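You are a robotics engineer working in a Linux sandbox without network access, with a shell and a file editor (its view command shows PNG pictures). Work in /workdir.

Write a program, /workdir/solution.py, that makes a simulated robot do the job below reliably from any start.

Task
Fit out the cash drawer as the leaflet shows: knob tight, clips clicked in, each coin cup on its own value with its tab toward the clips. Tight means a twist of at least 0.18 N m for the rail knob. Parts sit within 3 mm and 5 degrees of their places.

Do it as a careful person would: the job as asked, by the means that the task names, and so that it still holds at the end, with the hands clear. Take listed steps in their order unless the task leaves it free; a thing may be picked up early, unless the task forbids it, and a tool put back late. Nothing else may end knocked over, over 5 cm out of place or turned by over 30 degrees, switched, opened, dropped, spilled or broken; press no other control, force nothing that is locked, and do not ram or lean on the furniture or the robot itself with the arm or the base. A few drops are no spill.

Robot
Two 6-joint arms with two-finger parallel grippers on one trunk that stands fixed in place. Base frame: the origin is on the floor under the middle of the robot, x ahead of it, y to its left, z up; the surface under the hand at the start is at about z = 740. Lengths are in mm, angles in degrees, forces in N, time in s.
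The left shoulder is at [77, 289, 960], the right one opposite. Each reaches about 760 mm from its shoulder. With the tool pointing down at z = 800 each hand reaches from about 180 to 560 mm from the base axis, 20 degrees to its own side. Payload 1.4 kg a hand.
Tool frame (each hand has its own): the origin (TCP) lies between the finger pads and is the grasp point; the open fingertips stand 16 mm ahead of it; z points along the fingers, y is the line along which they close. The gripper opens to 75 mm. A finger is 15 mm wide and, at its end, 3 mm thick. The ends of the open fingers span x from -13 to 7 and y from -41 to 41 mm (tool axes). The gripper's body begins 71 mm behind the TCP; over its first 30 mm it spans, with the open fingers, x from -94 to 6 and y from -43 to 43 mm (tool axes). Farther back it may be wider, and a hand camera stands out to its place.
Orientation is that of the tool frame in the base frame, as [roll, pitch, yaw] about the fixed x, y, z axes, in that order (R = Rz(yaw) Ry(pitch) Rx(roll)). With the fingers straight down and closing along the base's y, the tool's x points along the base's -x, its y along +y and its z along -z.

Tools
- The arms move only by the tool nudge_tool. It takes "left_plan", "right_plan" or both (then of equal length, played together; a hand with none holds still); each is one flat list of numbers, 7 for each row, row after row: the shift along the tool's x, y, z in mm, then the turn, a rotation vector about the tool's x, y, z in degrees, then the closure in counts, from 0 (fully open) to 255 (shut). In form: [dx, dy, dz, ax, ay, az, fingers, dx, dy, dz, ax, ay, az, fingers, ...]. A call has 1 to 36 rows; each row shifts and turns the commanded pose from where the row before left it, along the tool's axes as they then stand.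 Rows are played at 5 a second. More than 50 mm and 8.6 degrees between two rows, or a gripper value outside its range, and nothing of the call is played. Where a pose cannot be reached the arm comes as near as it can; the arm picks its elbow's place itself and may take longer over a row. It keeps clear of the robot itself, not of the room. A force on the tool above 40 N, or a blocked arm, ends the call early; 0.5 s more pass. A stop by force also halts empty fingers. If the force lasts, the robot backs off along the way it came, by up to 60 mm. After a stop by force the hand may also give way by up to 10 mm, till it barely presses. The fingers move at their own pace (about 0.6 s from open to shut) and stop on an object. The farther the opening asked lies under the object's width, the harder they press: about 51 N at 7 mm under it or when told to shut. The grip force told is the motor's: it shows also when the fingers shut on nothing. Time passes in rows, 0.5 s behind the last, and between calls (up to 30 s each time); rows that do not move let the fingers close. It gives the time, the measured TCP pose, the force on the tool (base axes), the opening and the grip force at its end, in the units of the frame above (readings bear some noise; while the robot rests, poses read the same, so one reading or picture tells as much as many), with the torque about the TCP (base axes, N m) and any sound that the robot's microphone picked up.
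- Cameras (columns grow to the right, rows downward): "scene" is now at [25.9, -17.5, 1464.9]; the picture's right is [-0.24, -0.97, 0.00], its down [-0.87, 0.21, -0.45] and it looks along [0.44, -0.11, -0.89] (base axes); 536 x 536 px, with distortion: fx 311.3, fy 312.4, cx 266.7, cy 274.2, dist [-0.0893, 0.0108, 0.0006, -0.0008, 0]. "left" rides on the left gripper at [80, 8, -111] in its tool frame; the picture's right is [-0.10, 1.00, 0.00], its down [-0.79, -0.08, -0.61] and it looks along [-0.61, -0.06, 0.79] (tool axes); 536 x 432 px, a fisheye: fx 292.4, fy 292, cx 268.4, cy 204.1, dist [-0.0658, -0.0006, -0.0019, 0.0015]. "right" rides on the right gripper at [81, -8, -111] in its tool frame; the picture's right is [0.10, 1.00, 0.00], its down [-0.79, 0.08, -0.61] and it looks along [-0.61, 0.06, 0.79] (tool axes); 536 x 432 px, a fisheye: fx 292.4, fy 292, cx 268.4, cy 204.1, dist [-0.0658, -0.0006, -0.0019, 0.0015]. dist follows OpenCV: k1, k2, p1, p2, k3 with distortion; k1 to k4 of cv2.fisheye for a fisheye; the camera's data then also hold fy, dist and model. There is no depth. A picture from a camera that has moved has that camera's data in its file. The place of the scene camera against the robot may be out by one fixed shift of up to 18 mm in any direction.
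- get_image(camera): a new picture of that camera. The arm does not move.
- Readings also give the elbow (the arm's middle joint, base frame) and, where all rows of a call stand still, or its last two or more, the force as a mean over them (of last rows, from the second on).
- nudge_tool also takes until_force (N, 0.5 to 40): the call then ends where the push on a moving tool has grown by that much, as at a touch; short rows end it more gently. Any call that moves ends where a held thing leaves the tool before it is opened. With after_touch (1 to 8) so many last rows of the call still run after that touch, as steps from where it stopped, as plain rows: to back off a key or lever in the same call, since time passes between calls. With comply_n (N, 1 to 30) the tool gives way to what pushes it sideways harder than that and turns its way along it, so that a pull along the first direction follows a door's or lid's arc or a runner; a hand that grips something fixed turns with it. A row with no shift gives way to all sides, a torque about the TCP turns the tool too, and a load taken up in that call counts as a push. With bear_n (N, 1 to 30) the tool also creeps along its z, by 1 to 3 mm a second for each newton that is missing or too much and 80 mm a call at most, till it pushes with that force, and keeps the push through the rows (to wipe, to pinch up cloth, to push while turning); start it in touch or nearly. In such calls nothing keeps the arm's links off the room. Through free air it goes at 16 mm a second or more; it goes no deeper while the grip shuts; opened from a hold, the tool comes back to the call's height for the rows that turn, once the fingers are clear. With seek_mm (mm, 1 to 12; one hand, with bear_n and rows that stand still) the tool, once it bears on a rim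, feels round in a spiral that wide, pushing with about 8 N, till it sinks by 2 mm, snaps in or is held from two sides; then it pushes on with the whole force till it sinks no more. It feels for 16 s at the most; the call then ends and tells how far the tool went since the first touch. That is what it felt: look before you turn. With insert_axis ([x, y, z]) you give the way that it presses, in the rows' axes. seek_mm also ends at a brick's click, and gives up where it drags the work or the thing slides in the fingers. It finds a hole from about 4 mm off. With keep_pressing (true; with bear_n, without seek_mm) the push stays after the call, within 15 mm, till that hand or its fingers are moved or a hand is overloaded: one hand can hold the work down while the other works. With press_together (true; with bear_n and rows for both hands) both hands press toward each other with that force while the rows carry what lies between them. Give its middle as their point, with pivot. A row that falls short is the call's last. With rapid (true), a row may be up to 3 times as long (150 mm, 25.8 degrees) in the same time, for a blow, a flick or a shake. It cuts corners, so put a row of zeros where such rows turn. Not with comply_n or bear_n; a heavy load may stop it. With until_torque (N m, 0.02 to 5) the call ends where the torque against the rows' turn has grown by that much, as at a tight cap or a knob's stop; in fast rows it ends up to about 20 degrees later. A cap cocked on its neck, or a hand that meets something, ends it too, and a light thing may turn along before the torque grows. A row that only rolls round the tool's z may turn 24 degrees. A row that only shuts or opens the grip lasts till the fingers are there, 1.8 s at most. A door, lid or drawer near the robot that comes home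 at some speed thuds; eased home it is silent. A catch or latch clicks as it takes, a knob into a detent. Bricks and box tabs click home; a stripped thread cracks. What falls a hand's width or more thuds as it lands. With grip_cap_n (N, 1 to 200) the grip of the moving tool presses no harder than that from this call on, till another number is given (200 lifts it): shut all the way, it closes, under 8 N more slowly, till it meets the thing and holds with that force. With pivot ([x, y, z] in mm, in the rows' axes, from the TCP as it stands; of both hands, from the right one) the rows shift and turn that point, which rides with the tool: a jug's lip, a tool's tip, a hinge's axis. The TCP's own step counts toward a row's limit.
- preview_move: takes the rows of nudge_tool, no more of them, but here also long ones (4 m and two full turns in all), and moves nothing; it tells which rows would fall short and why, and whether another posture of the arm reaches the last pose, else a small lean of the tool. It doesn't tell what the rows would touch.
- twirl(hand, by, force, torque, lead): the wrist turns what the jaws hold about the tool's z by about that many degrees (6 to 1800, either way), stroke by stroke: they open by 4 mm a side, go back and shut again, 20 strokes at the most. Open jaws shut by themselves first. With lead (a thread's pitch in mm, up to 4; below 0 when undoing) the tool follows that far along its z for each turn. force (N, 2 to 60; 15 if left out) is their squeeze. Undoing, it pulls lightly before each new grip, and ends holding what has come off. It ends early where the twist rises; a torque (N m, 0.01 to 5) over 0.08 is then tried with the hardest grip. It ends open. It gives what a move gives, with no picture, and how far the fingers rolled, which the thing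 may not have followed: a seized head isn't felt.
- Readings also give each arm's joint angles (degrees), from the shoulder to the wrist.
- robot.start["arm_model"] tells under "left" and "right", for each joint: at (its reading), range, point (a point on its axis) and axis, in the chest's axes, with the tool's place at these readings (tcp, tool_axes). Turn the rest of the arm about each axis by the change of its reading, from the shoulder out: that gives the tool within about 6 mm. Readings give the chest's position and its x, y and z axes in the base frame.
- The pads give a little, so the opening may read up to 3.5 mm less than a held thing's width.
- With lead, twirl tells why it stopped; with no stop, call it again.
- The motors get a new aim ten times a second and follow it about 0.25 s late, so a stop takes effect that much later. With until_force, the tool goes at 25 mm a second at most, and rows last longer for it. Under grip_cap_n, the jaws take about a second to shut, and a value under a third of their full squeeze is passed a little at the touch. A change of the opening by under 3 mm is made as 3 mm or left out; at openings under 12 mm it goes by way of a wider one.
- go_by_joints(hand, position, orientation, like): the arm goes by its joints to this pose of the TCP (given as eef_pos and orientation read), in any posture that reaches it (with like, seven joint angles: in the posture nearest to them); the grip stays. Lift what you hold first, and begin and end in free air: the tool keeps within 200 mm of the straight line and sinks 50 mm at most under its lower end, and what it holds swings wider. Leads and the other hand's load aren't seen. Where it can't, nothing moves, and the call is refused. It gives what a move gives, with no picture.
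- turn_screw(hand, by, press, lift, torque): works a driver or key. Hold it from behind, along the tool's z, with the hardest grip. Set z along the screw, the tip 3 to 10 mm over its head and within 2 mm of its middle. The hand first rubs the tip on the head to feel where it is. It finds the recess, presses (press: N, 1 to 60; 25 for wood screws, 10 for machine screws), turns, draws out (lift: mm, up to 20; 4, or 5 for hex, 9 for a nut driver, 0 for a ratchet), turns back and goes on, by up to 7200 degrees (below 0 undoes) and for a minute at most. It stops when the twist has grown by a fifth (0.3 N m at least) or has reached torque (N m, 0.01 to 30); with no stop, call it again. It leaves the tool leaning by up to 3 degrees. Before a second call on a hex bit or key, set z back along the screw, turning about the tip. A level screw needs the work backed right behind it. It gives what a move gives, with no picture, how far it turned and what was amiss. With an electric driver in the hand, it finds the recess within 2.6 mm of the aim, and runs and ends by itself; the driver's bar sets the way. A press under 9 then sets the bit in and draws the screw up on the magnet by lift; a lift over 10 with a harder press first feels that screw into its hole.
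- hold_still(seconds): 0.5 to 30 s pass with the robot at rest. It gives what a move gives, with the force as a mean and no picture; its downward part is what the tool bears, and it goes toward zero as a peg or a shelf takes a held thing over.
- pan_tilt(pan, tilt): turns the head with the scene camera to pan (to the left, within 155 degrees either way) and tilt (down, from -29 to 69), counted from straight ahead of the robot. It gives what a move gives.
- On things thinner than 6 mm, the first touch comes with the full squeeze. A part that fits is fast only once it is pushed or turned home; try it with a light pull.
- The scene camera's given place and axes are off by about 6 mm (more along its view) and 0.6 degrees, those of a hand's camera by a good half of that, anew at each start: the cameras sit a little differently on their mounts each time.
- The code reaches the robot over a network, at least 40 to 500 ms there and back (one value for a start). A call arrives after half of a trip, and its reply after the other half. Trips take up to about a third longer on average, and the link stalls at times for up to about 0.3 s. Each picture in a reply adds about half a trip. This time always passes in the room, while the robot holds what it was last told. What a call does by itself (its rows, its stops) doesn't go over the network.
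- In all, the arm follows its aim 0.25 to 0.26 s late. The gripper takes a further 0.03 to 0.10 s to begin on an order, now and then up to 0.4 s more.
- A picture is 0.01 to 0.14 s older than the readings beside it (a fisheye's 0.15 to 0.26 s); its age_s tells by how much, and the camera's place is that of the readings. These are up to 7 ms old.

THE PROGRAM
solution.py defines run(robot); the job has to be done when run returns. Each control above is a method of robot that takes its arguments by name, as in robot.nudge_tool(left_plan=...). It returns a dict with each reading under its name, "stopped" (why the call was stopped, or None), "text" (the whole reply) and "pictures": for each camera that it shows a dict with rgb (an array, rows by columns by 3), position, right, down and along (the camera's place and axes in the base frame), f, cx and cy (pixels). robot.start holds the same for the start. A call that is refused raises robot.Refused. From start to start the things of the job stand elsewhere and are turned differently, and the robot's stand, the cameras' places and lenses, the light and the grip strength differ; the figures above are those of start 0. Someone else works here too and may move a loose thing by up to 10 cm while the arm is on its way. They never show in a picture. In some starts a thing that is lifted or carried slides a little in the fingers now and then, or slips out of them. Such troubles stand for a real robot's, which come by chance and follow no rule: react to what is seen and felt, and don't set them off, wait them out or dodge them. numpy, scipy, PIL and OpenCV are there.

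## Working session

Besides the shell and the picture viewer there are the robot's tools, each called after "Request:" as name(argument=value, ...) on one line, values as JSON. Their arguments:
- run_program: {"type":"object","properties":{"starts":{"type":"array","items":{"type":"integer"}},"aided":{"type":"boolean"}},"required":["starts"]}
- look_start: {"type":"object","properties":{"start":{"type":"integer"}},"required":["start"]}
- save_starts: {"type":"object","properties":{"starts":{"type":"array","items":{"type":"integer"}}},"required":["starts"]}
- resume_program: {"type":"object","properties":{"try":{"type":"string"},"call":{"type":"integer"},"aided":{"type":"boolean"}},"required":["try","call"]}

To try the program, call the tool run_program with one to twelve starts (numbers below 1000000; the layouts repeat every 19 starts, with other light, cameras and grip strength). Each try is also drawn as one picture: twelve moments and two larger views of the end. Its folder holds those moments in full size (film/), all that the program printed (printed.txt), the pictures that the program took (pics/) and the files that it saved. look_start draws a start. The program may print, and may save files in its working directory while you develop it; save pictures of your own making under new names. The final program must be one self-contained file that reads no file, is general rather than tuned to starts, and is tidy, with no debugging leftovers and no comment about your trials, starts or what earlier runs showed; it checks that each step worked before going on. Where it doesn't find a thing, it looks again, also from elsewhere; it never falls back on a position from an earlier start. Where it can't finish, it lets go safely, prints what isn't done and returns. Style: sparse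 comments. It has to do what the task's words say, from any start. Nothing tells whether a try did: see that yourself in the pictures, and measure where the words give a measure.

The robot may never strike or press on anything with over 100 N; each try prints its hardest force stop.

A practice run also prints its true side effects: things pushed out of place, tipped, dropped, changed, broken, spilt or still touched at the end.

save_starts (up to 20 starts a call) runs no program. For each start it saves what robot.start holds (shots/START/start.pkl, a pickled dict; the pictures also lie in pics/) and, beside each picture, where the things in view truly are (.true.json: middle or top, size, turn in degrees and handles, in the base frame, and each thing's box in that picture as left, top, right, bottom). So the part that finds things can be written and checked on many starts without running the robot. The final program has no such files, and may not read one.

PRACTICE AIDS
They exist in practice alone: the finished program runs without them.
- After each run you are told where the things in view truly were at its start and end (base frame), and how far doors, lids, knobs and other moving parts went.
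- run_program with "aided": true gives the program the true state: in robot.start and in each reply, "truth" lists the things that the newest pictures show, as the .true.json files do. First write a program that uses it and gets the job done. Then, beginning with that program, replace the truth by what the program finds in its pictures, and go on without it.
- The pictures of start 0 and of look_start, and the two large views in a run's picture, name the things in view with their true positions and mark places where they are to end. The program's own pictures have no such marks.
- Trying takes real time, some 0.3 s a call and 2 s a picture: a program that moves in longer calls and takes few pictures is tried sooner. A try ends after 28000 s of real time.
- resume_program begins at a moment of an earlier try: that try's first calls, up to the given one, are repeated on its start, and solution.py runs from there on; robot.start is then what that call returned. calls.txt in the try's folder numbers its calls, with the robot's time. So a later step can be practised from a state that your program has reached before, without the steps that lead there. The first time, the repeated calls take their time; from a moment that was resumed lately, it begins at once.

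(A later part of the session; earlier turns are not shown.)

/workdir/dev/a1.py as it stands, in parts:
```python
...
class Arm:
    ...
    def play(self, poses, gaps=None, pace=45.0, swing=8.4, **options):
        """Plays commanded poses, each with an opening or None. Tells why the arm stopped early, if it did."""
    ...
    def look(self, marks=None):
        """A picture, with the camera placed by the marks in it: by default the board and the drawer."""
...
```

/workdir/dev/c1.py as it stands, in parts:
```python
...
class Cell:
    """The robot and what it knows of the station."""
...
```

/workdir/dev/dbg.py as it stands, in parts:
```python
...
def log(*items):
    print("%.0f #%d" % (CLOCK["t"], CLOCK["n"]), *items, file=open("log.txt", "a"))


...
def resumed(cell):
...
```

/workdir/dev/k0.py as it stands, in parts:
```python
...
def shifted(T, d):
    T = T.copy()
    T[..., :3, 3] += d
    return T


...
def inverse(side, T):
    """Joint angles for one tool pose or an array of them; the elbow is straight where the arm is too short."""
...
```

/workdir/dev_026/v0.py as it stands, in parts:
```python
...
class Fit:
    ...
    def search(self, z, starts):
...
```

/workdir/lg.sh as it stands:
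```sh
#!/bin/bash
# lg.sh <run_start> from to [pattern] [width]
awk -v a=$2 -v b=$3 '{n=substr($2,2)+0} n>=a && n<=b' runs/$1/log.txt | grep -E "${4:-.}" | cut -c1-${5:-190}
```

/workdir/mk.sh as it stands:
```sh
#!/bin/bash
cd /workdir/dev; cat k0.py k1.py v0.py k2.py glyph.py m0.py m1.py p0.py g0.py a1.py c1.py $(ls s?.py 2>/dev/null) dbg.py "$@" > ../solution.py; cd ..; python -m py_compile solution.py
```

View /workdir/v/a.png

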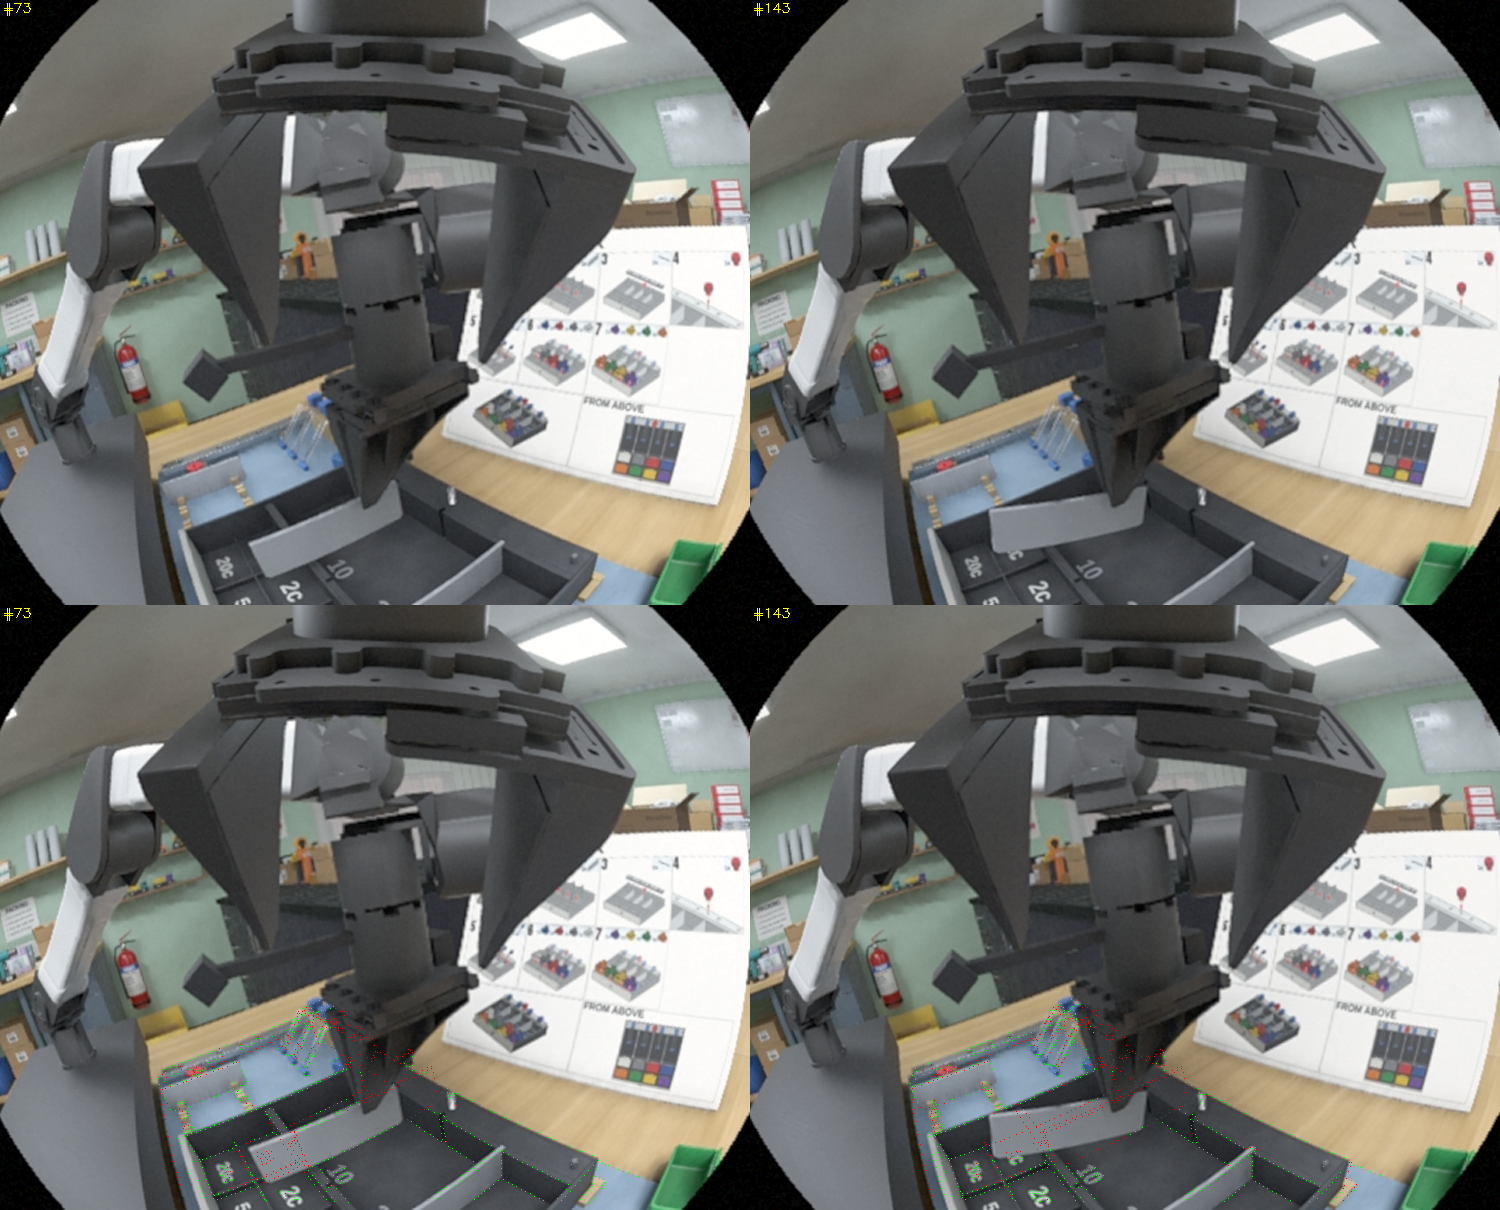

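```bash
cd /workdir && ./lg.sh 037_start25 0 62 "divider <" 230 | grep -v PLAN | head -20; cat dev/p0.py
```

```text
74 #36 track divider <0.80 sup0.85 n171 col0.67 bl0.20 sh0.98 [-84.6 254.7  -0.1] r[-0.   0.3 -0.2]>
74 #36 track divider <0.88 sup0.88 n172 col0.78 bl0.20 sh0.98 [-84.6 294.6  -0.1] r[-0.1  0.1 -0.1]>
83 #39 track divider <0.50 sup0.63 n115 col0.68 bl0.41 sh0.88 [-85. 215.  -0.] r[-0.  0. -0.]>
83 #39 detect divider <0.50 sup0.63 n115 col0.68 bl0.41 sh0.88 [-85. 215.  -0.] r[-0.  0. -0.]>
83 #39 track divider <0.56 sup0.63 n148 col0.66 bl0.31 sh0.89 [-85.4 255.3  -0. ] r[-0.1  0.1 -0. ]>
83 #39 detect divider <0.56 sup0.63 n148 col0.66 bl0.31 sh0.89 [-85.4 255.3  -0. ] r[-0.1  0.1 -0. ]> <0.70 sup0.72 n83 col0.86 bl0.17 sh0.75 [-36.9 255.8  -4.1] r[-1.3 -6.8 -2.5]>
83 #39 track divider <0.50 sup0.62 n150 col0.43 bl0.23 sh0.89 [-85.3 295.7  -0. ] r[0.2 0.  0.1]>
83 #39 detect divider <0.50 sup0.62 n150 col0.43 bl0.23 sh0.89 [-85.3 295.7  -0. ] r[0.2 0.  0.1]>


def plan_view(view, T, z, xs, ys):
    """The picture as it lies on the plane z of the frame T."""
    grid = np.stack(np.meshgrid(xs, ys, indexing="ij") + (np.full((len(xs), len(ys)), z),), -1)
    uv = view.project(apply(T, grid)).astype(np.float32)
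    return cv2.remap(view.smooth, uv, None, cv2.INTER_LINEAR, borderMode=cv2.BORDER_REPLICATE)


def find_station(view, height):
    """Fit of the board and the drawer to a picture of the scene camera; height is the mat's, roughly."""
    def features(rgb):
        logs = np.log(np.asarray(rgb, np.float32) + 8)
        return np.stack([np.clip(logs[..., 2] - logs[..., 0], -0.8, 0.6), 0.6 * logs[..., 1]], -1)

    xs, ys = np.arange(-200, 201, 8.0), np.arange(-470, 471, 8.0)
    x, y = np.meshgrid(xs, ys, indexing="ij")
    paint = np.where((np.abs(x) < MAT[1]) & (y > MAT[2]) & (y < MAT[3]), PAINT["mat"], PAINT["table"])
    paint[(np.abs(x) < 133) & (np.abs(y) < 154)] = PAINT["drawer"]
    pattern, found = features(COLOURS[paint]), []
    for yaw in range(-40, 41, 5):
        T = pose((430, 0, height), rz(yaw))
        picture = features(plan_view(view, T, 0, np.arange(-480, 481, 8.0), np.arange(-790, 791, 8.0)))
        _, score, _, (column, row) = cv2.minMaxLoc(cv2.matchTemplate(picture, pattern, cv2.TM_CCOEFF_NORMED))
        found.append((score, T @ pose((8 * row - 280, 8 * column - 320, 0))))
    fits = []
    for _, T in sorted(found, key=lambda f: -f[0])[:2]:
        for root in (spread((9, 9, 14), (0.7, 0.7, 2.5)), spread((4, 4, 8), 0.6)):
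            fit = Fit([(view, [])], [(BOARD, T), (DRAWER, T)], T[:3, 3], root)
            T = fit.T
        fits.append(fit)
    return max(fits, key=lambda f: f.support)


def pixel_grid(view, step):
    return np.stack(np.meshgrid(np.arange(0.0, view.width, step), np.arange(0.0, view.height, step)), -1)


def balance(view, bodies, gain):
    """Gives the view colour-true pictures by the mat's known colour; gain serves if the mat is hardly seen."""
    uv = pixel_grid(view, 9).reshape(-1, 2)
    uv = uv[view.inside(uv, 8)]
    soft = cv2.GaussianBlur(view.smooth, (0, 0), 0.8)
    on_mat = uv[cast(bodies, view.T[:3, 3], view.rays(uv))[1] == PAINT["mat"]].astype(int)
    colours = soft[on_mat[:, 1], on_mat[:, 0]] + 1
    if len(colours) > 50:
        usual = np.median(colours / colours[:, 1:2], 0)
        colours = colours[np.abs(np.log(colours / colours[:, 1:2] / usual)).max(1) < 0.07]
    if len(colours) > 40:
        gain = COLOURS[PAINT["mat"]] / np.median(colours / colours[:, 1:2], 0) / np.percentile(colours[:, 1], 65)
    logs = np.log(soft * gain.astype(np.float32) + 10)
    red, blue = logs[..., 0] - logs[..., 1], logs[..., 2] - logs[..., 1]
    view.hue, view.chroma = np.degrees(np.arctan2(blue, red)), np.hypot(red, blue)
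    view.light = logs[..., 1] - math.log(COLOURS[PAINT["mat"], 1] + 10)
    return gain


# Hue, its tolerance and the least chroma, in the plane of log(red / green) and log(blue / green).
HUES = {"red": (2, 24, 0.32), "knob": (2, 24, 0.32), "purple": (68, 26, 0.3), "blue": (128, 22, 0.38),
        "clip": (130, 22, 0.36), "green": (-147, 35, 0.25), "yellow": (-84, 12, 0.42), "orange": (-44, 15, 0.5)}
SHADES = {"white": (-0.25, 2.0), "grey": (-1.2, 0.15), "divider": (-0.7, 0.8), "steel": (-0.8, 2.0)}


def likeness(view, paint):
    """From -1 to 1 for each pixel: how much it looks like that paint."""
    if paint in HUES:
        hue, width, least = HUES[paint]
        like = np.minimum((width - np.abs(wrap(view.hue - hue))) / 5, (view.chroma - least) / 0.08)
    else:
        low, high = SHADES[paint]
        along = view.chroma * np.cos(np.radians(view.hue - 130))
        like = np.minimum(np.minimum((0.115 - along) / 0.04, (0.22 - view.chroma) / 0.06),
                          np.minimum(view.light - low, high - view.light) / 0.15)
    return np.clip(like, -1, 1).astype(np.float32)


def find_leaflet(view, others):
    def rim(out):
        side = [(t, s * (210 + out)) for t in np.linspace(0.1, 0.9, 6) for s in (1, -1)]
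        foot = [(-out / 300, y) for y in np.linspace(-190, 190, 12)]
        return np.array([(142 * t, y, 266 * t) for t, y in side + foot])

    like, found = likeness(view, "white"), []
    places = np.stack(np.meshgrid(np.arange(170, 400, 6.0), np.arange(-240, 241, 10.0), TABLE), -1).reshape(-1, 1, 3)
    for yaw in range(-24, 25, 3):
        uv = view.project(places + np.vstack([rim(-10), rim(10)]) @ rz(yaw).T).astype(np.float32)
        scores = cv2.remap(like, uv, None, cv2.INTER_LINEAR) @ np.repeat((1, -1), 24) / 48
        found.append((scores.max(), pose(places[scores.argmax(), 0], rz(yaw))))
    score, T = max(found, key=lambda f: f[0])
    if score > 0.3:
        return Fit([(view, others)], [(LEAFLET, T)], T[:3, 3], spread((4, 5, 0.01), (0.01, 2, 1.5))).T


class Relief:
    """Heights of what loose parts can lie on."""

    def __init__(self, bodies):
        self.heights = np.full((350, 750), TABLE, np.float32)
        solids = [apply(T, corners) for model, T in bodies for _, corners, _ in model.solids]
        for corners in sorted(solids, key=lambda c: c[:, 2].max()):
            hull = cv2.convexHull(np.round((corners[:, 1::-1] + (750, 300)) * 8).astype(np.int32))
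            cv2.fillConvexPoly(self.heights, hull, float(corners[:, 2].max()), shift=4)
        self.heights = np.minimum(self.heights, cv2.erode(self.heights, np.ones((2, 2))) + 40)
        self.feet = cv2.erode(self.heights, np.ones((5, 5)))

    def at(self, P, lenient=False):
        """Lenient: points that stick in a step's side count as beside it."""
        cell = np.clip(np.round((P[..., :2] + (300, 750)) / 2).astype(int), 0, (349, 749))
        heights, feet = (z[cell[..., 0], cell[..., 1]] for z in (self.heights, self.feet))
        return np.where(lenient & (heights - P[..., 2] > 5), feet, heights)

    def settle(self, part, T, eye):
        """The pose in which the part comes to rest from T, kept on the line of sight."""
        for _ in range(5):
            P, mass = apply(T, part.model.points), apply(T, part.mass)
            lifts = np.c_[np.ones(len(P)), P[:, 1] - mass[1], mass[0] - P[:, 0]]
            up, *tilt = linprog(X, -lifts, P[:, 2] - self.at(P, True), bounds=[(None, None)] + [(-0.12, 0.12)] * 2).x
            sight = unit(mass - eye)
            T = twist(np.r_[sight * up / min(sight[2], -0.3), np.degrees(tilt), 0], mass) @ T
            if abs(up) < 0.3 and np.abs(tilt).max() < 0.01:
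                break
        return T

    def on_ray(self, part, R, origin, ray):
        """Poses, turned by R with the anchor on the ray, that stand on the ground or on what juts from it."""
        points = (part.model.points - part.anchor) @ R.T
        points = points[np.argsort(points[:, 2])][::max(1, len(points) // 120)]
        low = points[0, 2]
        levels = np.array([TABLE, 0.0, FLOOR, 11.0, 37.3, LEDGE, RAIL_TOP])
        places = origin + ray * (levels[:, None] - low - origin[2]) / min(ray[2], -0.05)
        sunk = self.at(places[:, None] + points) - (places[:, None] + points)[..., 2]
        stands = (sunk.max(1) > -2) & ((sunk > 3).mean(1) < np.where(levels < 1, 0.3, 0.12))
        return [pose(p - R @ part.anchor, R) for p in places[stands]]


def silhouette(view, part, T, corner, scale, shape):
    mask = np.zeros(shape, np.uint8)
    for hull in part.hulls:
        uv = (view.project(apply(T, hull)) - corner) * scale
        cv2.fillConvexPoly(mask, cv2.convexHull(np.round(np.clip(uv, -3000, 3000) * 16).astype(np.int32)), 1, shift=4)
    return mask


def appearance(view, part, T, others):
    """How well the part's colour fills its outline, how ill its shading suits its faces, and the share in sight."""
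    uv = view.project(apply(T, np.vstack(part.hulls)))
    corner, size = uv.min(0), np.minimum(np.ptp(uv, axis=0), 900)
    scale = min(1.0, 60 / size.max())
    corner, shape = np.round(corner - 6 / scale), tuple((size[::-1] * scale + 12).astype(int))
    inner = silhouette(view, part, T, corner, scale, shape)
    outer = cv2.dilate(inner, np.ones((7, 7))) - cv2.dilate(inner, np.ones((3, 3)))
    rows, columns = np.nonzero(inner + outer)
    uv, own = np.round(np.c_[columns, rows] / scale + corner), inner[rows, columns] > 0
    eye, rays = view.T[:3, 3], view.rays(uv)
    depth, paint, _ = cast(others, eye, rays)
    its, its_paint, normal = cast([(part.model, T)], eye, rays)
    around = ~own
    own &= its_paint == PAINT[part.paint]
    seen = own & view.inside(uv) & (depth > its - 4)
    around &= view.inside(uv) & (paint != PAINT["hand"]) & ~akin(paint, part.paint)
    if seen.sum() < 8:
        return 0.0, 1.0, 0.0
    at = np.clip(uv[:, 1], 0, view.height - 1).astype(int), np.clip(uv[:, 0], 0, view.width - 1).astype(int)
    like = likeness(view, part.paint)[at] / 2 + 0.5
    local = apply(inv(T), eye + rays[seen] * its[seen, None])
    hollow = (part.kind == "cup") & (np.abs(local[:, 0]) < 21) & (np.abs(local[:, 1]) < 33.2) & (local[:, 2] > 3)
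    n = normal[seen]
    causes = np.c_[n[:, 2], -1.0 * hollow * (local[:, 2] < 29), n[:, :2], -n[:, :2], np.ones(len(n)), -np.ones(len(n))]
    light = np.log(view.smooth[at][seen].max(1) + 10)
    blotchy = np.abs(causes @ nnls(causes, light, maxiter=500)[0] - light).mean()
    return float(like[seen].mean() - like[around].sum() / max(outer.sum(), 1)), float(blotchy), seen.sum() / own.sum()


def akin(paints, paint):
    for family in (("red", "knob"), ("blue", "clip"), ("white", "grey", "divider", "steel", "front", "paper", "drawer", "hand")):
        if paint in family:
            return np.isin(paints, [PAINT[name] for name in family])
    return paints == PAINT[paint]


class Sighting:
    """A part fitted to a view from a guess of its pose."""

    def __init__(self, view, part, T, others, root, pivot=None):
        pivot = apply(T, part.model.middle) if pivot is None else pivot
        self.fit = Fit([(view, others)], [(part.model, T)], pivot, root, True, 2, 3.0)
        self.part, self.T = part, self.fit.T
        self.colour, self.blotchy, self.share = appearance(view, part, self.T, others)
        self.score = (self.fit.support + 0.7 * self.colour - self.blotchy * (0.5 if part is CLIP else 1)) / 1.4
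        self.score -= 0.4 * max(0.0, 0.42 - self.fit.support)
        self.score *= min(1.0, self.fit.seen / 25) * min(1.0, 0.75 + self.share / 2)

    @property
    def rank(self):
        return self.score + 0.07 * (self.part.kind == "cup" and self.T[2, 2] > 0.8)


def track(view, part, T, others):
    """The part's free fit near T, repeated while it gets better."""
    best = Sighting(view, part, T, others, spread(2, 2.5))
    for _ in range(3):
        again = Sighting(view, part, best.T, others, spread(2, 2.5)) if best.score < 0.8 else best
        if again.score < best.score + 0.015:
            break
        best = again
    return best


def grounded(view, sighting, others, relief):
    """The sighting brought to rest on what lies under it; it counts less if the picture doesn't agree with that."""
    part, T = sighting.part, sighting.T
    for home in HOMES.get(part, []) + SOCKETS * (part is CLIP):
        if max(difference(part, T, home)) < 7:
            home = home if T[:3, 0] @ home[:3, 0] > 0 else home @ pose(R=rz(180))
            return Sighting(view, part, home, others, spread((1.5, 1, 0.3), (0.7, 0.5, 1)))
    rest = relief.settle(part, T, view.T[:3, 3])
    if max(difference(part, T, rest)) < 28:
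        rested = Sighting(view, part, rest, others, spread((1.5, 1.5, 0.5), (0.7, 0.7, 2)))
        if rested.score > sighting.score - 0.06:
            return rested
    sighting.score -= 0.06 + min(0.1, difference(part, T, rest)[0] / 100)
    return sighting


def blobs(view, part, others, near=None, within=1e4):
    """Middles of the patches of the part's colour that known things don't account for, largest first."""
    like = likeness(view, part.paint)
    grid = pixel_grid(view, 3)
    rays = view.rays(grid.reshape(-1, 2))
    eye = view.T[:3, 3]
    depth, paint, _ = cast(others, eye, rays)
    hit = eye + rays * depth[:, None]
    astray = (depth > 2000) | (hit[:, 0] > 340) | (np.abs(hit[:, 1]) > 640) | ~view.inside(grid.reshape(-1, 2))
    astray |= np.isin(paint, (PAINT["hand"], PAINT["paper"]))
    known = akin(paint, part.paint) & ((paint != PAINT["drawer"]) | (part.paint != "white"))

    def spread_out(mask, by):
        mask = cv2.resize(mask.reshape(grid.shape[:2]).astype(np.uint8), None, fx=3, fy=3, interpolation=cv2.INTER_NEAREST)
        return cv2.dilate(np.roll(mask, (-1, -1), (0, 1)), np.ones((by, by)))[:view.height, :view.width] > 0

    like[spread_out(astray | known, 5 if view.fisheye else 3)] = 0
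    high = spread_out(hit[:, 2] > 22, 1)
    like[high] = np.maximum(like[high], 0)
    mask = (like > 0.2).astype(np.uint8)
    if part.paint in SHADES:
        mask = cv2.morphologyEx(mask, cv2.MORPH_OPEN, np.ones((5, 5) if view.fisheye else (3, 3)))
    mask = cv2.morphologyEx(mask, cv2.MORPH_CLOSE, np.ones((3, 3)))
    _, _, stats, middles = cv2.connectedComponentsWithStats(mask)
    face = np.prod(np.sort(np.ptp(part.hulls[0], axis=0))[1:])
    found = []
    for area, uv in zip(stats[1:, 4], middles[1:]):
        spot = view.at_height(uv, 12.0)
        share = area * (np.linalg.norm(spot - eye) / view.f[0]) ** 2 / face
        if share > 0.15 and area > 5 and (near is None or np.linalg.norm(spot[:2] - near[:2]) < within):
            found.append((abs(math.log(share / 1.5)), uv))
    return like, [uv for _, uv in sorted(found, key=lambda f: f[0])]


def guesses(view, part, like, uv, relief, turns):
    """Poses near the pixel uv whose outline best covers the part's colour, best first."""
    eye, ray = view.T[:3, 3], view.rays(uv)
    size = np.linalg.norm(part.model.corners - part.anchor, axis=1).max()
    per_mm = view.f[0] / np.linalg.norm(view.at_height(uv, 25.0) - eye) * 1.15
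    scale = min(1.0, (55 if part.kind == "clip" else 36) / (size * per_mm))
    half = int(size * per_mm * scale) + 2
    slip = int(np.ptp(part.hulls[0], axis=0).max() * 0.4 * per_mm * scale) + 1
    origin = uv * scale - half - slip
    patch = cv2.warpAffine(cv2.GaussianBlur(like, (0, 0), 0.4 / scale), np.array([[scale, 0, -origin[0]], [0, scale, -origin[1]]]), (2 * (half + slip) + 1,) * 2)
    found = []
    for R in turns:
        for T in relief.on_ray(part, R, eye, ray):
            mask = silhouette(view, part, T, uv - half / scale, scale, (2 * half + 1,) * 2).astype(np.float32)
            _, score, _, at = cv2.minMaxLoc(cv2.matchTemplate(patch, mask, cv2.TM_CCORR))
            anchor = apply(T, part.anchor)
            found.append((score, shifted(T, view.at_height(uv + (np.array(at) - slip) / scale, anchor[2]) - anchor)))
    return sorted(found, key=lambda f: -f[0])


def difference(part, A, B):
    """Distance and angle between two poses of a part, leaving out the turns that change nothing."""
    apart = float(np.linalg.norm(apply(A, part.model.middle) - apply(B, part.model.middle)))
    if part.kind == "knob":
        return apart, math.degrees(math.acos(np.clip(A[:3, 2] @ B[:3, 2], -1, 1)))
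    if part.turns == 180:
        return apart, math.degrees(math.acos(min(1.0, np.abs((A[:3, :2] * B[:3, :2]).sum(0)).min())))
    return apart, gap_between(A, B)[1]


def lying_poses(view, part, like, uv, relief, thorough):
    """Likely poses of a part seen at the pixel uv, each with a bonus for being usual."""
    spot, leans = view.at_height(uv, 12.0), [np.eye(3)]
    yaws = np.arange(0, part.turns, {"knob": 30, "cup": 15}.get(part.kind, 7.5))
    for axis, edge, out in ((0, MAT[1], Y), (0, MAT[0], -Y), (1, MAT[2], X), (1, MAT[3], -X)):
        if part.kind == "cup" and abs(spot[axis] - edge) < 50:
            leans.append(rot(out * 19))
    if thorough:
        leans += [rot(rz(a) @ X * b) for a in range(0, 360, 60) for b in (20, 40)]
    lists = []
    for rest in part.rests:
        turns = yaws[:1] if part.kind == "knob" and abs(rest[2, 2]) > 0.9 else yaws
        lists.append(guesses(view, part, like, uv, relief, [lean @ rz(yaw) @ rest for lean in leans for yaw in turns]))
    most = max([ranked[0][0] for ranked in lists if ranked], default=0)
    for index, ranked in enumerate(lists):
        usual, tried = index == 0 and part.kind != "clip", []
        for fill, T in ranked[:40]:
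            room = len(tried) < (4 if usual or thorough else 2)
            if room and fill > (0.7 if usual else 0.85) * most and all(max(difference(part, T, U)) > 14 for U in tried):
                tried.append(T)
                yield T, 0.05 * usual


def spanning_poses(view, head, rollers, relief):
    """Poses of a clip with its head at one pixel and its roller at one of some others."""
    def places(uv, up):
        spots = [view.at_height(uv, level + up) for level in (TABLE, 0.0, FLOOR, 11.0, LEDGE, RAIL_TOP)]
        return [p for p in spots if any(abs(relief.at(p + 7 * e) + up - p[2]) < 2 for e in (X, -X, Y, -Y))]

    def frame(axis, beside):
        across = unit(np.cross(beside, axis))
        return np.c_[axis, across, np.cross(axis, across)]

    span = CLIP.hulls[1].mean(0) - CLIP.anchor
    pairs = [(abs(np.linalg.norm(b - a) - np.linalg.norm(span)), k, a, b)
             for k, roller in enumerate(rollers) for a in places(head, 12.0) for b in places(roller, 8.0)]
    tried = set()
    for wrong, k, a, b in sorted(pairs, key=lambda p: p[0]):
        if wrong < 14 and k not in tried and len(tried) < 2:
            tried.add(k)
            for roll in range(0, 360, 30):
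                R = frame(unit(b - a), Z) @ rx(roll) @ frame(unit(span), Y).T
                yield pose((a + b) / 2 - R @ (CLIP.anchor + span / 2), R), 0.0


def detect(view, part, others, relief, near=None, within=1e4, thorough=False):
    """Sightings of the part in a view, one for each patch of its colour, best first."""
    like, spots = blobs(view, part, others, near, within)
    found = []
    for uv in spots[:6 if part.kind == "clip" else 3]:
        pixel = view.f[0] / np.linalg.norm(view.at_height(uv, 12.0) - view.T[:3, 3])
        taken = [view.project(apply(s.T, hull.mean(0))) for s in found if s.score > 0.6 for hull in part.hulls]
        if any(np.linalg.norm(at - uv) < 10 * pixel for at in taken):
            continue
        sources = [lying_poses(view, part, like, uv, relief, thorough)]
        if part is CLIP:
            sources.insert(0, spanning_poses(view, uv, spots, relief))
        best = []
        for source in sources:
            if not best or best[0].score < 0.72:
                root = spread((2.5, 2.5, 3), (3.5, 3.5, 5))
                tried = [(Sighting(view, part, T, others, root), bonus) for T, bonus in source]
                tried = [s for s, _ in sorted(tried, key=lambda t: -t[0].score - t[1])]
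                tried = [s for k, s in enumerate(tried[:4]) if s.score > tried[0].score - 0.1
                         and all(max(difference(part, s.T, before.T)) > 6 for before in tried[:k])]
                best += [grounded(view, track(view, part, s.T, others), others, relief) for s in tried]
                best.sort(key=lambda s: -s.rank)
        found += best[:1]
    return sorted(found, key=lambda s: -s.score)
```

```bash
cd /workdir && f() { ./lg.sh $1 $2 $3 "PLAN|TROUBLE| go |side|sits|SLID|track div" 175 | sed -E 's/ M \[.*\] gap/ gap/; s/sup0\.[0-9]+ n[0-9]+ col.* sh[0-9.]+//; s/ gap [0-9.]+$//; s/^[0-9]+ //'; }; f 037_start27 60 130 | head -64; echo; f 037_start28 108 150 | head -40
```

```text
#62 sits divider <1.07  [ 40.8 -75.2   3.7] r[-1.  -0.3  
#62 PLAN divider <left c1.06 tilt30 tip[26.5 -0.  16.9] y[0. 1. 0.] gap20> -> <left c0.80 tilt30 tip[26.5  0.  16.9] y[0. 1. 0.] gap20> goal[39.6  0.   4.3] r[0. 0. 0.]
#65 track divider <1.04  [-85.  255.2  -0.1] r[ 0.  -0.1  0.1]>
#65 track divider <0.96  [-85.1 295.5  -0.1] r[ 0.  -0.   0.1]>
#71 go 50.0 [-6.5  0.   2.5  0. ] is [-8.3  1.2 45.7] F [ 6.8 -6.9 -0.6]
#73 go 43.0 [-6.5  0.   2.5  0. ] is [-6.4  0.2 44.2] F [ 8.3 -9.  -0.7]
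#74 go 32.7 [-6.5  0.   2.5  0. ] is [-7.6  0.7 32.1] F [ 6.8 -7.9  0.4]
#75 go 32.0 [ 4.6 -0.7  2.5  0. ] is [-0.9 -0.7 35.6] F [-10.1   8.1   3.1]
#76 go 27.6 [ 4.6 -0.1  2.5  0. ] is [-3.2  0.3 38.4] F [-2.2 -6.  14.8]
#77 go 27.6 [ 4.6 -0.6  2.5  0.4] is [-4.4  1.6 31.9] F [ 5.3 -7.2  6.1]
#78 go 27.6 [ 4.6 -1.3  2.5  1.1] is [-4.2 -0.3 31.2] F [-9.9  9.7  2.3]
#79 go 26.6 [ 4.6 -1.3  2.5  1.1] is [-4.5 -0.4 30.7] F [ 4.1 -6.2  9.2]
#80 go 27.6 [ 4.6 -1.7  2.5  1.4] is [-4.1 -1.2 30.8] F [ 5.1 -7.4  6.4]
#81 go 27.6 [ 4.6 -0.6  2.5  0.4] is [-4.5  0.2 30.9] F [ 5.2 -7.6  7.5]
#82 go 27.6 [ 4.6 -1.8  2.5  1.6] is [-3.9 -1.7 30.6] F [ 5.1 -8.   5.6]
#83 go 27.6 [ 4.6  0.3  2.5 -0.4] is [-4.2  1.3 30.4] F [ 4.6 -8.3  6.3]
#84 go 27.6 [ 4.6  0.8  2.5 -0.9] is [-4.3  3.2 29.7] F [ 5.4 -7.1  6.9]
#85 go 35.6 [ 4.6  0.8  2.5 -0.9] is [-3.7  2.7 35.9] F [-11.3   9.2   0.7]
#87 go 27.6 [ 4.6 -2.1  2.5  1.8] is [-4.  -2.6 31. ] F [ 5.3 -6.7  7.6]
#88 go 27.6 [ 4.6  0.4  2.5 -0.5] is [-4.   1.6 30.7] F [-6.4  3.2  4.2]
#89 go 27.6 [ 4.6 -2.4  2.5  2.1] is [-4.  -3.4 31. ] F [ 3.2 -6.7  7.2]
#90 go 27.6 [ 4.6  0.6  2.5 -0.7] is [-4.1  2.  31. ] F [ 4.6 -9.2  6.7]
#90 TROUBLE divider it does not go in
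#90 PLAN divider <left c0.00 tilt26 tip[25.7  0.1 16.2] y[ 0.  1. -0.] gap22> -> <left c0.55 tilt31 tip[25.7  0.1 16.2] y[ 0.  1. -0.] gap22> goal[39.6  0.   4.3] r[0. 0. 
#94 side <0.86  [31.6  1.7 62.3] r[ 0.3  3.7 -0. ]> change [-1.2  0.4  0.5] [0.2 0.6 0.1]
#95 go 50.0 [-6.5  0.   2.5  0. ] is [-8.9  1.3 45.2] F [ 8.1 -9.3 -0.3]
#97 go 43.0 [-6.5  0.   2.5  0. ] is [-6.4  0.3 42.1] F [-1.9  2.9 -1.4]
#98 go 32.7 [-6.5  0.   2.5  0. ] is [-5.9 -0.4 34.7] F [ 4.  -5.2  0.6]
#99 go 32.0 [2.9 0.4 2.5 0. ] is [-0.8 -0.9 36.4] F [-9.2  6.   2.8]
#100 go 27.6 [ 2.9 -0.2  2.5  0. ] is [-3.2  1.1 32.5] F [-3.3 -0.6  2.6]
#101 go 26.6 [ 2.9 -0.2  2.5  0. ] is [-3.1  0.9 31.7] F [-7.   4.8  4.7]
#102 go 27.6 [ 2.9 -0.6  2.5  0.4] is [-3.2  0.5 31.9] F [ 4.6 -6.9  6.9]
#103 go 27.6 [ 2.9 -1.1  2.5  0.8] is [-3.4  0.  31.6] F [-6.8  4.8  4.3]
#104 go 27.6 [ 2.9 -1.4  2.5  1.1] is [-3.2 -0.3 31.9] F [ 4.9 -7.2  6.7]
#105 go 27.6 [ 2.9 -1.8  2.5  1.5] is [-3.2 -0.7 31.9] F [ 4.5 -7.1  5.4]
#106 go 27.6 [ 2.9 -2.2  2.5  1.8] is [-3.3 -1.7 32.2] F [ 4.9 -6.9  6.2]
#107 go 27.6 [ 2.9 -0.3  2.5  0.1] is [-3.   0.5 31.9] F [ 5.4 -7.3  5.9]
#108 go 27.6 [ 2.9  0.1  2.5 -0.3] is [-3.4  2.1 31.6] F [ 4.1 -7.6  7.3]
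#109 go 35.6 [ 2.9  0.1  2.5 -0.3] is [-2.7  2.2 36.1] F [-9.3  7.3 -0.9]
#111 go 27.6 [ 2.9 -2.3  2.5  1.9] is [-3.4 -1.3 31.6] F [ 6.4 -5.4  7.3]
#112 go 27.6 [ 2.9 -2.7  2.5  2.3] is [-2.9 -3.5 31.7] F [ 4.6 -6.9  7.4]
#113 go 27.6 [ 2.9  0.4  2.5 -0.5] is [-3.1  2.7 30.9] F [ 4.5 -7.7  6.9]
#114 go 27.6 [ 2.9 -2.3  2.5  1.9] is [-2.8 -2.1 31.3] F [ 5.1 -7.1  6.2]
#114 TROUBLE divider it does not go in
#114 PLAN divider <left c0.00 tilt28 tip[25.9 -0.  15.9] y[ 0.  1. -0.] gap22> -> <left c0.54 tilt32 tip[25.9 -0.  15.9] y[ 0.  1. -0.] gap22> goal[39.6  0.   4.3] r[0. 0.
#118 side <0.90  [30.3  2.  58.8] r[0.1 4.2 0. ]> change [-1.1  0.3 -0.8] [0.2 0.9 0. ]
#119 go 50.0 [-6.5  0.   2.5  0. ] is [-8.8  2.3 45.4] F [ 8.  -9.8 -0.6]
#121 go 43.0 [-6.5  0.   2.5  0. ] is [-6.3 -0.4 44.7] F [ 4.2 -5.   0.4]
#122 go 32.7 [-6.5  0.   2.5  0. ] is [-5.8  0.  36.2] F [-1.8  1.1  0.2]
#123 go 31.7 [-6.5  0.   2.5  0. ] is [-6.8  0.5 31.4] F [ 3.4 -3.7  0.8]
#124 go 32.0 [ 3.8 -0.5  2.5  0. ] is [-3.2  0.5 29. ] F [-8.6  6.3 -1.3]
#125 go 32.0 [3.8 2.  2.5 0. ] is [-1.5  1.9 26.8] F [ 6.4 -8.  -1. ]
#126 go 27.6 [3.8 0.4 2.5 0. ] is [ 1.9  0.5 27.3] F [-9.   7.7  0.6]
#127 go 19.0 [1.8 0.4 0.  0. ] is [ 1.  -0.3 16.5] F [ 7.4 -9.2 -1.3]
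#128 go 8.0 [1.8 0.4 0.  0. ] is [ 0.7 -0.3  8.5] F [ 2.4 -2.5  1.5]
#129 go -3.0 [1.8 0.4 0.  0. ] is [ 0.7 -0.6 -1.7] F [ 1.4 -3.2  1.4]

#114 side <0.82  [29.6 76.9 60.6] r[ 0.8  3.7 -0.4]> change [-0.   0.1  0.6] [-0.   0.   0.1]
#115 go 50.0 [-6.5  0.   2.5  0. ] is [-9.2  1.8 46.4] F [ 5.1 -5.3 -0.3]
#117 go 43.0 [-6.5  0.   2.5  0. ] is [-6.8  0.3 42.6] F [ 7.2 -7.6 -0.3]
#118 go 32.7 [-6.5  0.   2.5  0. ] is [-5.5 -0.7 34.9] F [ 2.5 -3.8  2.4]
#119 go 32.0 [2.5 0.7 2.5 0. ] is [-2.  -0.4 35.3] F [-10.6   8.6   2.5]
#120 go 32.0 [2.5 3.2 2.5 0. ] is [-1.8 -0.2 35.6] F [ 2.5 -7.5  6. ]
#121 go 32.0 [2.5 5.7 2.5 0. ] is [-1.7  0.2 35.6] F [ 1.5 -7.1  5.7]
#122 go 27.6 [2.5 0.  2.5 0. ] is [-3.9  0.7 32.5] F [ 2.4 -5.6  5.3]
#123 go 27.6 [ 2.5 -0.4  2.5  0.4] is [-3.9  0.  32.4] F [ 2.8 -6.   5.6]
#124 go 27.6 [ 2.5 -0.8  2.5  0.8] is [-4.1 -0.6 32.5] F [ 3.3 -7.1  5.8]
#125 go 27.6 [ 2.5 -1.2  2.5  1.1] is [-4.2 -1.4 32.2] F [-3.2  2.   4.4]
#126 go 27.6 [ 2.5  0.4  2.5 -0.3] is [-4.2  0.8 32.3] F [ 6.  -6.2  6. ]
#127 go 27.6 [ 2.5  0.8  2.5 -0.7] is [-4.   1.8 32.2] F [ 5.2 -7.   5.3]
#128 go 27.6 [ 2.5 -1.2  2.5  1.2] is [-4.6 -2.8 31.7] F [-5.8  7.3  2. ]
#129 go 26.6 [ 2.5 -1.2  2.5  1.2] is [-4.2 -2.5 31.3] F [ 4.8 -5.9  8. ]
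#130 go 27.6 [ 2.5  1.3  2.5 -1.2] is [-4.1  2.1 30.8] F [-8.   5.7  5. ]
#131 go 35.6 [ 2.5  1.3  2.5 -1.2] is [-3.6  2.5 34.8] F [-6.5  4.3 -1.7]
#133 go 27.6 [ 2.5  1.8  2.5 -1.6] is [-4.   3.6 31.5] F [-6.8  6.4  3.4]
#134 go 26.6 [ 2.5  1.8  2.5 -1.6] is [-4.2  3.3 30.9] F [-6.9  6.   6.7]
#135 go 27.6 [ 2.5 -1.6  2.5  1.6] is [-4.4 -2.2 30.8] F [ 1.8 -4.2  9.2]
#136 go 27.6 [ 2.5 -2.2  2.5  2. ] is [-4.1 -3.9 31.2] F [ 4.9 -5.2  9. ]
#137 go 27.6 [ 2.5 -0.4  2.5  0.4] is [-3.6 -0.9 30.7] F [ 4.8 -6.4  8. ]
#137 TROUBLE divider it does not go in
#137 PLAN divider <left c0.00 tilt19 tip[ 0.9 -0.  15.8] y[-0.  1. -0.] gap22> -> <left c0.36 tilt23 tip[ 0.9 -0.  15.8] y[-0.  1. -0.] gap22> goal[39.6 75.   4.3] r[0. 0.
#141 side <0.82  [29.7 78.1 63.3] r[0.3 4.3 0.3]> change [-1.6  0.2  0. ] [-0.   0.9  0.1]
#142 go 50.0 [-6.5  0.   2.5  0. ] is [-9.8  3.3 47.2] F [ 8.  -8.1 -0.3]
#144 go 43.0 [-6.5  0.   2.5  0. ] is [-6.5  0.2 42.4] F [ 6.7 -7.3 -0.7]
#145 go 32.7 [-6.5  0.   2.5  0. ] is [-6.8 -2.  36.1] F [-3.3  3.9  1.4]
#146 go 31.7 [-6.5  0.   2.5  0. ] is [-7.6 -1.5 31.8] F [ 2.9 -3.4  1.2]
#147 go 32.0 [4.6 1.5 2.5 0. ] is [-3.3  0.6 30. ] F [-10.4   6.3  -0.4]
#148 go 32.0 [4.6 4.  2.5 0. ] is [ 1.9  2.2 27.8] F [  9.2 -10.1  -0.4]
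#149 go 27.6 [4.6 0.4 2.5 0. ] is [ 1.2  0.1 28. ] F [-0.2 -0.1  2.5]
#150 go 19.0 [2.6 0.4 0.  0. ] is [-0. -1. 15.] F [ 4.9 -5.5 -0.1]
```

```bash
cd /workdir && cat > dv.py <<'E'
import re,glob,sys
for run in sys.argv[1:]:
  for d in sorted(glob.glob(f'runs/{run}_start*'),key=lambda s:int(s.split('start')[1])):
    out=[];cur=None
    for l in open(d+'/log.txt'):
        if 'PLAN' in l:
            if 'divider' not in l: break
            m=re.search(r'-> <(\w)\w+ c[\d.]+ tilt(\d+)',l); cur=[m[1]+m[2]+':'] if m else ['-']; out.append(cur); nf=0
        m=re.search(r'go (\S+) \[(.*?)\] is \[(.*?)\] F \[(.*?)\]',l)
        if m and cur:
            h=float(m[1]); o=[float(v) for v in m[3].split()]; F=[float(v) for v in m[4].split()]
            if h in (32.0,27.0): cur.append('(%.1f %.1f %.0f F%.0f)'%(*o,sum(f*f for f in F)**.5))
            if h in (27.6,):
                nf+=1
                if nf==1: cur.append('x%.1f'%o[0]); cur.append('n1')
                else: cur[-1]='n%d'%nf
        if 'TROUBLE' in l and cur: cur.append('!')
    print(d[5:],' | '.join(' '.join(c) for c in out)[:330])
E
python dv.py 037 029
```

```text
037_start19 r0: (1.1 0.1 32 F7) x1.0 n1 | r0: (-3.8 -0.2 31 F8) (-4.3 1.3 31 F7) (-4.9 3.6 31 F7) (-4.1 0.1 29 F6) (-3.9 -0.9 29 F2) (1.6 -3.0 29 F6) x0.5 n10 | r15: (-4.7 -0.4 29 F8) (-5.4 0.7 29 F6) (-6.1 2.6 28 F7) (-4.5 -0.7 27 F5) (0.2 -1.1 28 F6) x0.2 n1
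037_start21 l38: (0.3 0.6 33 F10) x-0.2 n3 | l22: (0.9 0.7 30 F10) x0.6 n1 | l15: (0.2 1.6 30 F3) x0.2 n1
037_start22 r8: (-3.5 11.1 26 F11) ! | r7: (1.7 1.7 29 F9) ! | r7: (2.5 1.3 29 F10) ! | r7: (2.2 1.2 28 F9) ! | r7: (2.3 1.6 29 F9) ! | r7: (20.7 9.5 38 F8) ! | r7: ! | r7: ! | l38: (-3.2 -1.3 28 F13) (0.7 0.9 26 F12) x1.8 n2 | l22: (1.5 0.3 32 F11) x1.2 n1 | r15: (1.0 -0.2 32 F12) x0.5 n1
037_start23 r38: (1.7 -0.8 30 F5) x1.2 n1 | l22: (-4.0 0.3 31 F12) (1.1 1.9 29 F10) x0.6 n1 | l8: (0.8 0.2 32 F11) x-0.6 n2
037_start24 l38: (0.3 0.2 29 F10) x-0.1 n1 | l22: (0.4 0.6 31 F13) x0.1 n1 | l15: (0.8 1.1 29 F10) x0.6 n1
037_start25 r15: (-4.4 0.5 29 F7) (-4.5 0.8 29 F6) (-5.3 2.8 29 F4) (-4.4 -0.2 28 F5) (1.2 -0.4 30 F6) x0.1 n1 | l0: (4.1 -1.5 34 F9) x1.5 n12 ! | l0: (5.1 -1.7 33 F9) x2.1 n12 ! | l1: (4.8 -2.4 32 F10) x3.2 n8 ! | l1: (3.2 -1.7 32 F9) x2.5 n1 ! | l1: (3.3 -1.7 35 F9) x3.6 n1 ! | l1: (3.3 -0.3 31 F9) x3.5 n1 ! | l1: (4.1 -2.7 31 F9) x3.0 n1
037_start26 r38: (-4.6 0.6 27 F10) (-5.2 1.4 26 F8) (-5.5 3.5 25 F7) (-4.7 1.2 25 F4) (-4.5 0.4 25 F4) (-4.6 -0.9 25 F6) (-4.6 -1.1 25 F6) (-5.2 0.5 25 F8) (-5.8 3.2 25 F7) (-5.6 5.8 26 F9) ! | r37: (-0.0 -1.2 28 F5) x1.0 n1 | l30: (-3.6 1.0 31 F13) (-0.5 2.7 29 F6) x0.8 n1 | l22: (1.3 0.1 32 F10) x0.4 n1
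037_start27 r15: (-4.1 -1.1 29 F7) (-4.5 0.7 29 F9) (-4.8 3.1 28 F2) (-4.0 -0.6 27 F5) (-1.7 -2.4 28 F6) x1.2 n1 | l30: (-0.9 -0.7 36 F13) x-3.2 n12 ! | l31: (-0.8 -0.9 36 F11) x-3.2 n12 ! | l32: (-3.2 0.5 29 F11) (-1.5 1.9 27 F10) x1.9 n1 | l15: (0.8 0.6 32 F10) x0.8 n1
037_start28 r8: (-4.9 -0.3 31 F8) (-5.3 1.2 31 F8) (-5.4 3.2 31 F7) (-5.1 0.6 30 F2) (-0.3 -1.1 31 F3) x0.5 n3 | r15: (-4.3 -0.7 29 F9) (-4.9 0.7 28 F8) (-5.2 2.3 28 F8) (-4.7 -0.1 28 F4) (1.1 -1.5 28 F5) x0.4 n1 | l22: (-2.0 -0.4 35 F14) (-1.8 -0.2 36 F10) (-1.7 0.2 36 F9) x-3.9 n12 ! | l23: (-3.3 0.6 30 F12) (1.9 2.2 28 F14) x1.2 n1
037_start29 l15: (0.7 0.3 33 F10) x0.6 n1 | l0: (1.9 0.5 32 F13) x1.6 n1 | l0: (0.9 0.5 33 F9) x0.9 n1
037_start33 l30: (0.5 0.5 32 F11) x-0.2 n1 | l15: (0.8 0.6 34 F10) x0.5 n1 | l8: (1.1 1.3 30 F9) x0.5 n1
037_start34 l22: (0.9 0.0 35 F11) x0.8 n2 | l15: (1.5 1.7 31 F9) x1.2 n1 | l0: (-3.3 0.4 30 F13) (1.0 1.4 28 F11) x1.0 n2
029_start20 r0: (1.2 -0.1 31 F6) x0.7 n1 | r0: (1.3 -1.0 32 F6) x0.8 n1 | r8: (0.8 -0.2 31 F7) x0.0 n1
029_start24 l38: (-0.2 1.0 29 F11) x-0.5 n1 | l22: (-4.2 1.8 32 F13) (1.3 2.1 32 F4) x1.0 n1 | l15: (0.4 0.1 32 F10) x-0.1 n4
029_start26 r38: (-4.2 0.6 27 F8) (-4.7 1.6 25 F9) (-4.2 -0.5 24 F4) (-5.7 3.2 24 F10) (-4.5 -0.4 24 F6) (-5.2 1.1 24 F6) ! | r38: (-3.7 -1.3 26 F9) (-4.0 -0.1 26 F7) (-3.9 -2.8 24 F3) (-4.8 1.6 25 F7) (-3.6 -2.5 24 F3) (-4.1 -1.2 24 F8) ! | r38: (-3.6 -1.6 26 F8) (-4.0 -0.1 26 F8) (-3.6 -1.9 25 F4) (-4.5 2.5 26 F8) (-3.7 -1.4 25 F5) (-3.9 
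029_start27 r15: (-4.0 -1.1 30 F8) (-4.4 0.6 29 F5) (-3.9 -2.3 28 F7) (-4.8 3.4 29 F7) (1.9 -3.2 29 F6) x1.0 n12 ! | r16: (-3.3 -2.0 31 F7) (-3.8 -0.1 30 F8) (1.6 -2.3 31 F3) x1.8 n1 | l22: ! | l22: ! | l22: ! | l23: ! | l23: ! | l23: ! | l23: ! | - | l38: (-1.0 -0.1 36 F13) x-0.8 n12 ! | l38: (-1.8 -0.1 35 F11) (-1.7 -0.0 35 F9) x-1.7 n12 
029_start29 l15: (-3.9 0.7 35 F8) (-4.4 1.2 35 F9) (-4.6 0.4 34 F12) (-4.4 1.9 34 F9) (-4.9 -0.1 34 F12) (0.0 0.8 29 F2) x-0.0 n1 | l0: (2.3 0.5 35 F11) x1.2 n2 | l0: (1.1 0.7 33 F9) x1.2 n1
029_start30 l22: (-3.8 0.3 32 F12) (1.0 2.3 30 F8) x1.1 n2 | l8: (0.7 -0.2 32 F11) x-0.3 n3 | l0: (-4.2 0.0 33 F12) (1.2 1.1 32 F2) x0.4 n2
029_start31 l8: (-4.3 0.4 33 F11) (1.1 1.9 31 F10) x0.3 n1 | l0: (1.6 -0.1 32 F10) x0.6 n2 | l0: (1.0 0.5 32 F7) x1.0 n2
029_start32 r8: (1.2 -0.9 31 F6) x0.8 n1 | r8: (-2.8 -0.6 32 F9) (-3.1 0.9 33 F9) (0.2 -1.0 30 F9) x-0.0 n3 | l8: (1.4 0.6 33 F10) x0.7 n1
029_start34 l22: (-4.8 -0.6 32 F13) (0.1 0.8 30 F10) x-0.3 n2 | l15: (-3.7 1.2 30 F4) (1.4 2.1 29 F9) x1.2 n1 | l0: (1.0 -0.8 34 F11) x0.3 n9
029_start35 r15: (1.0 -0.5 32 F5) x0.5 n1 | l0: (1.0 0.4 31 F9) x-0.6 n2 | l0: (-1.1 0.2 33 F4) x-1.2 n3 ! | l1: (-2.5 0.9 31 F8) (1.6 1.9 31 F2) x2.0 n1
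029_start36 r15: (1.1 -0.2 31 F5) x1.0 n1 | l0: (-3.6 0.2 33 F10) (1.0 1.4 32 F12) x0.8 n1 | l0: (1.0 -0.1 31 F8) x0.5 n3
029_start37 r0: (0.9 0.5 31 F7) x0.4 n2 | l8: (-2.8 -0.1 34 F6) (1.3 1.8 31 F11) x1.5 n1 | l0: (-2.8 0.1 32 F11) (0.5 1.3 29 F7) x-0.3 n2
```

```bash
cd /workdir && cat dev/e12.py | head -20; cat > dev/e13.py <<'E'


def run(robot):
    cell = Cell(robot)
    resumed(cell)
    arm = cell.arms[1]
    start = arm.aim
    for k in list(range(1, 9)) + list(range(7, -4, -2)):
        stopped = arm.play([shifted(start, X * 1.5 * k)])
        log(k, "miss", arm.aim[:3, 3] - arm.reading[:3, 3], "at", arm.reading[:3, 3] - start[:3, 3], "q", np.array(arm.told["like"]), "aimq", inverse(-1, arm.aim), "F", arm.force, arm.torque, stopped)
        if k in (1, 4):
            arm.look([])
        if stopped:
            log(cell.reply["text"])
            break
E
./mk.sh e13.py; echo "037_start22 42" > resume.txt
```

```text
def run(robot):
    cell = Cell(robot)
    resumed(cell)
    arm, rail = cell.arms[0], cell.rail
    def tell(tag):
        arm.look([])
        t = [t for t in cell.reply.get("truth", []) if "clip rail" in t["name"]]
        T = arm.W @ arm.grip if arm.held else rail.T
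        print("  ", tag, "gap", arm.gap, "believed", rotvec(T[:3, :3]), "truth", [(x["centre"], x["tilt"], x["yaw"], x["foot_top_z"]) for x in t], "F", arm.force)
    for a, depth, x in ((8, 1, 0), (12, 1, 0), (12, 4, 0), (18, 5, 0), (12, 1, -30), (0, 2, -60)):
        y = rx(a) @ Y
        z = rot(y * -38) @ unit(np.cross(y, X))
        G = pose((x, 0, 5) + z * (depth - 16), np.c_[np.cross(y, z), y, z])
        hold = Hold(arm, 0, G, 29, rail.T, 0, 45, Z)
        print(a, depth, x, z, arm.posture.joints(hold.W))
        try:
            for _ in range(2):
                hold = Hold(arm, 0, G, 29, rail.T, 0, 45, Z)
```

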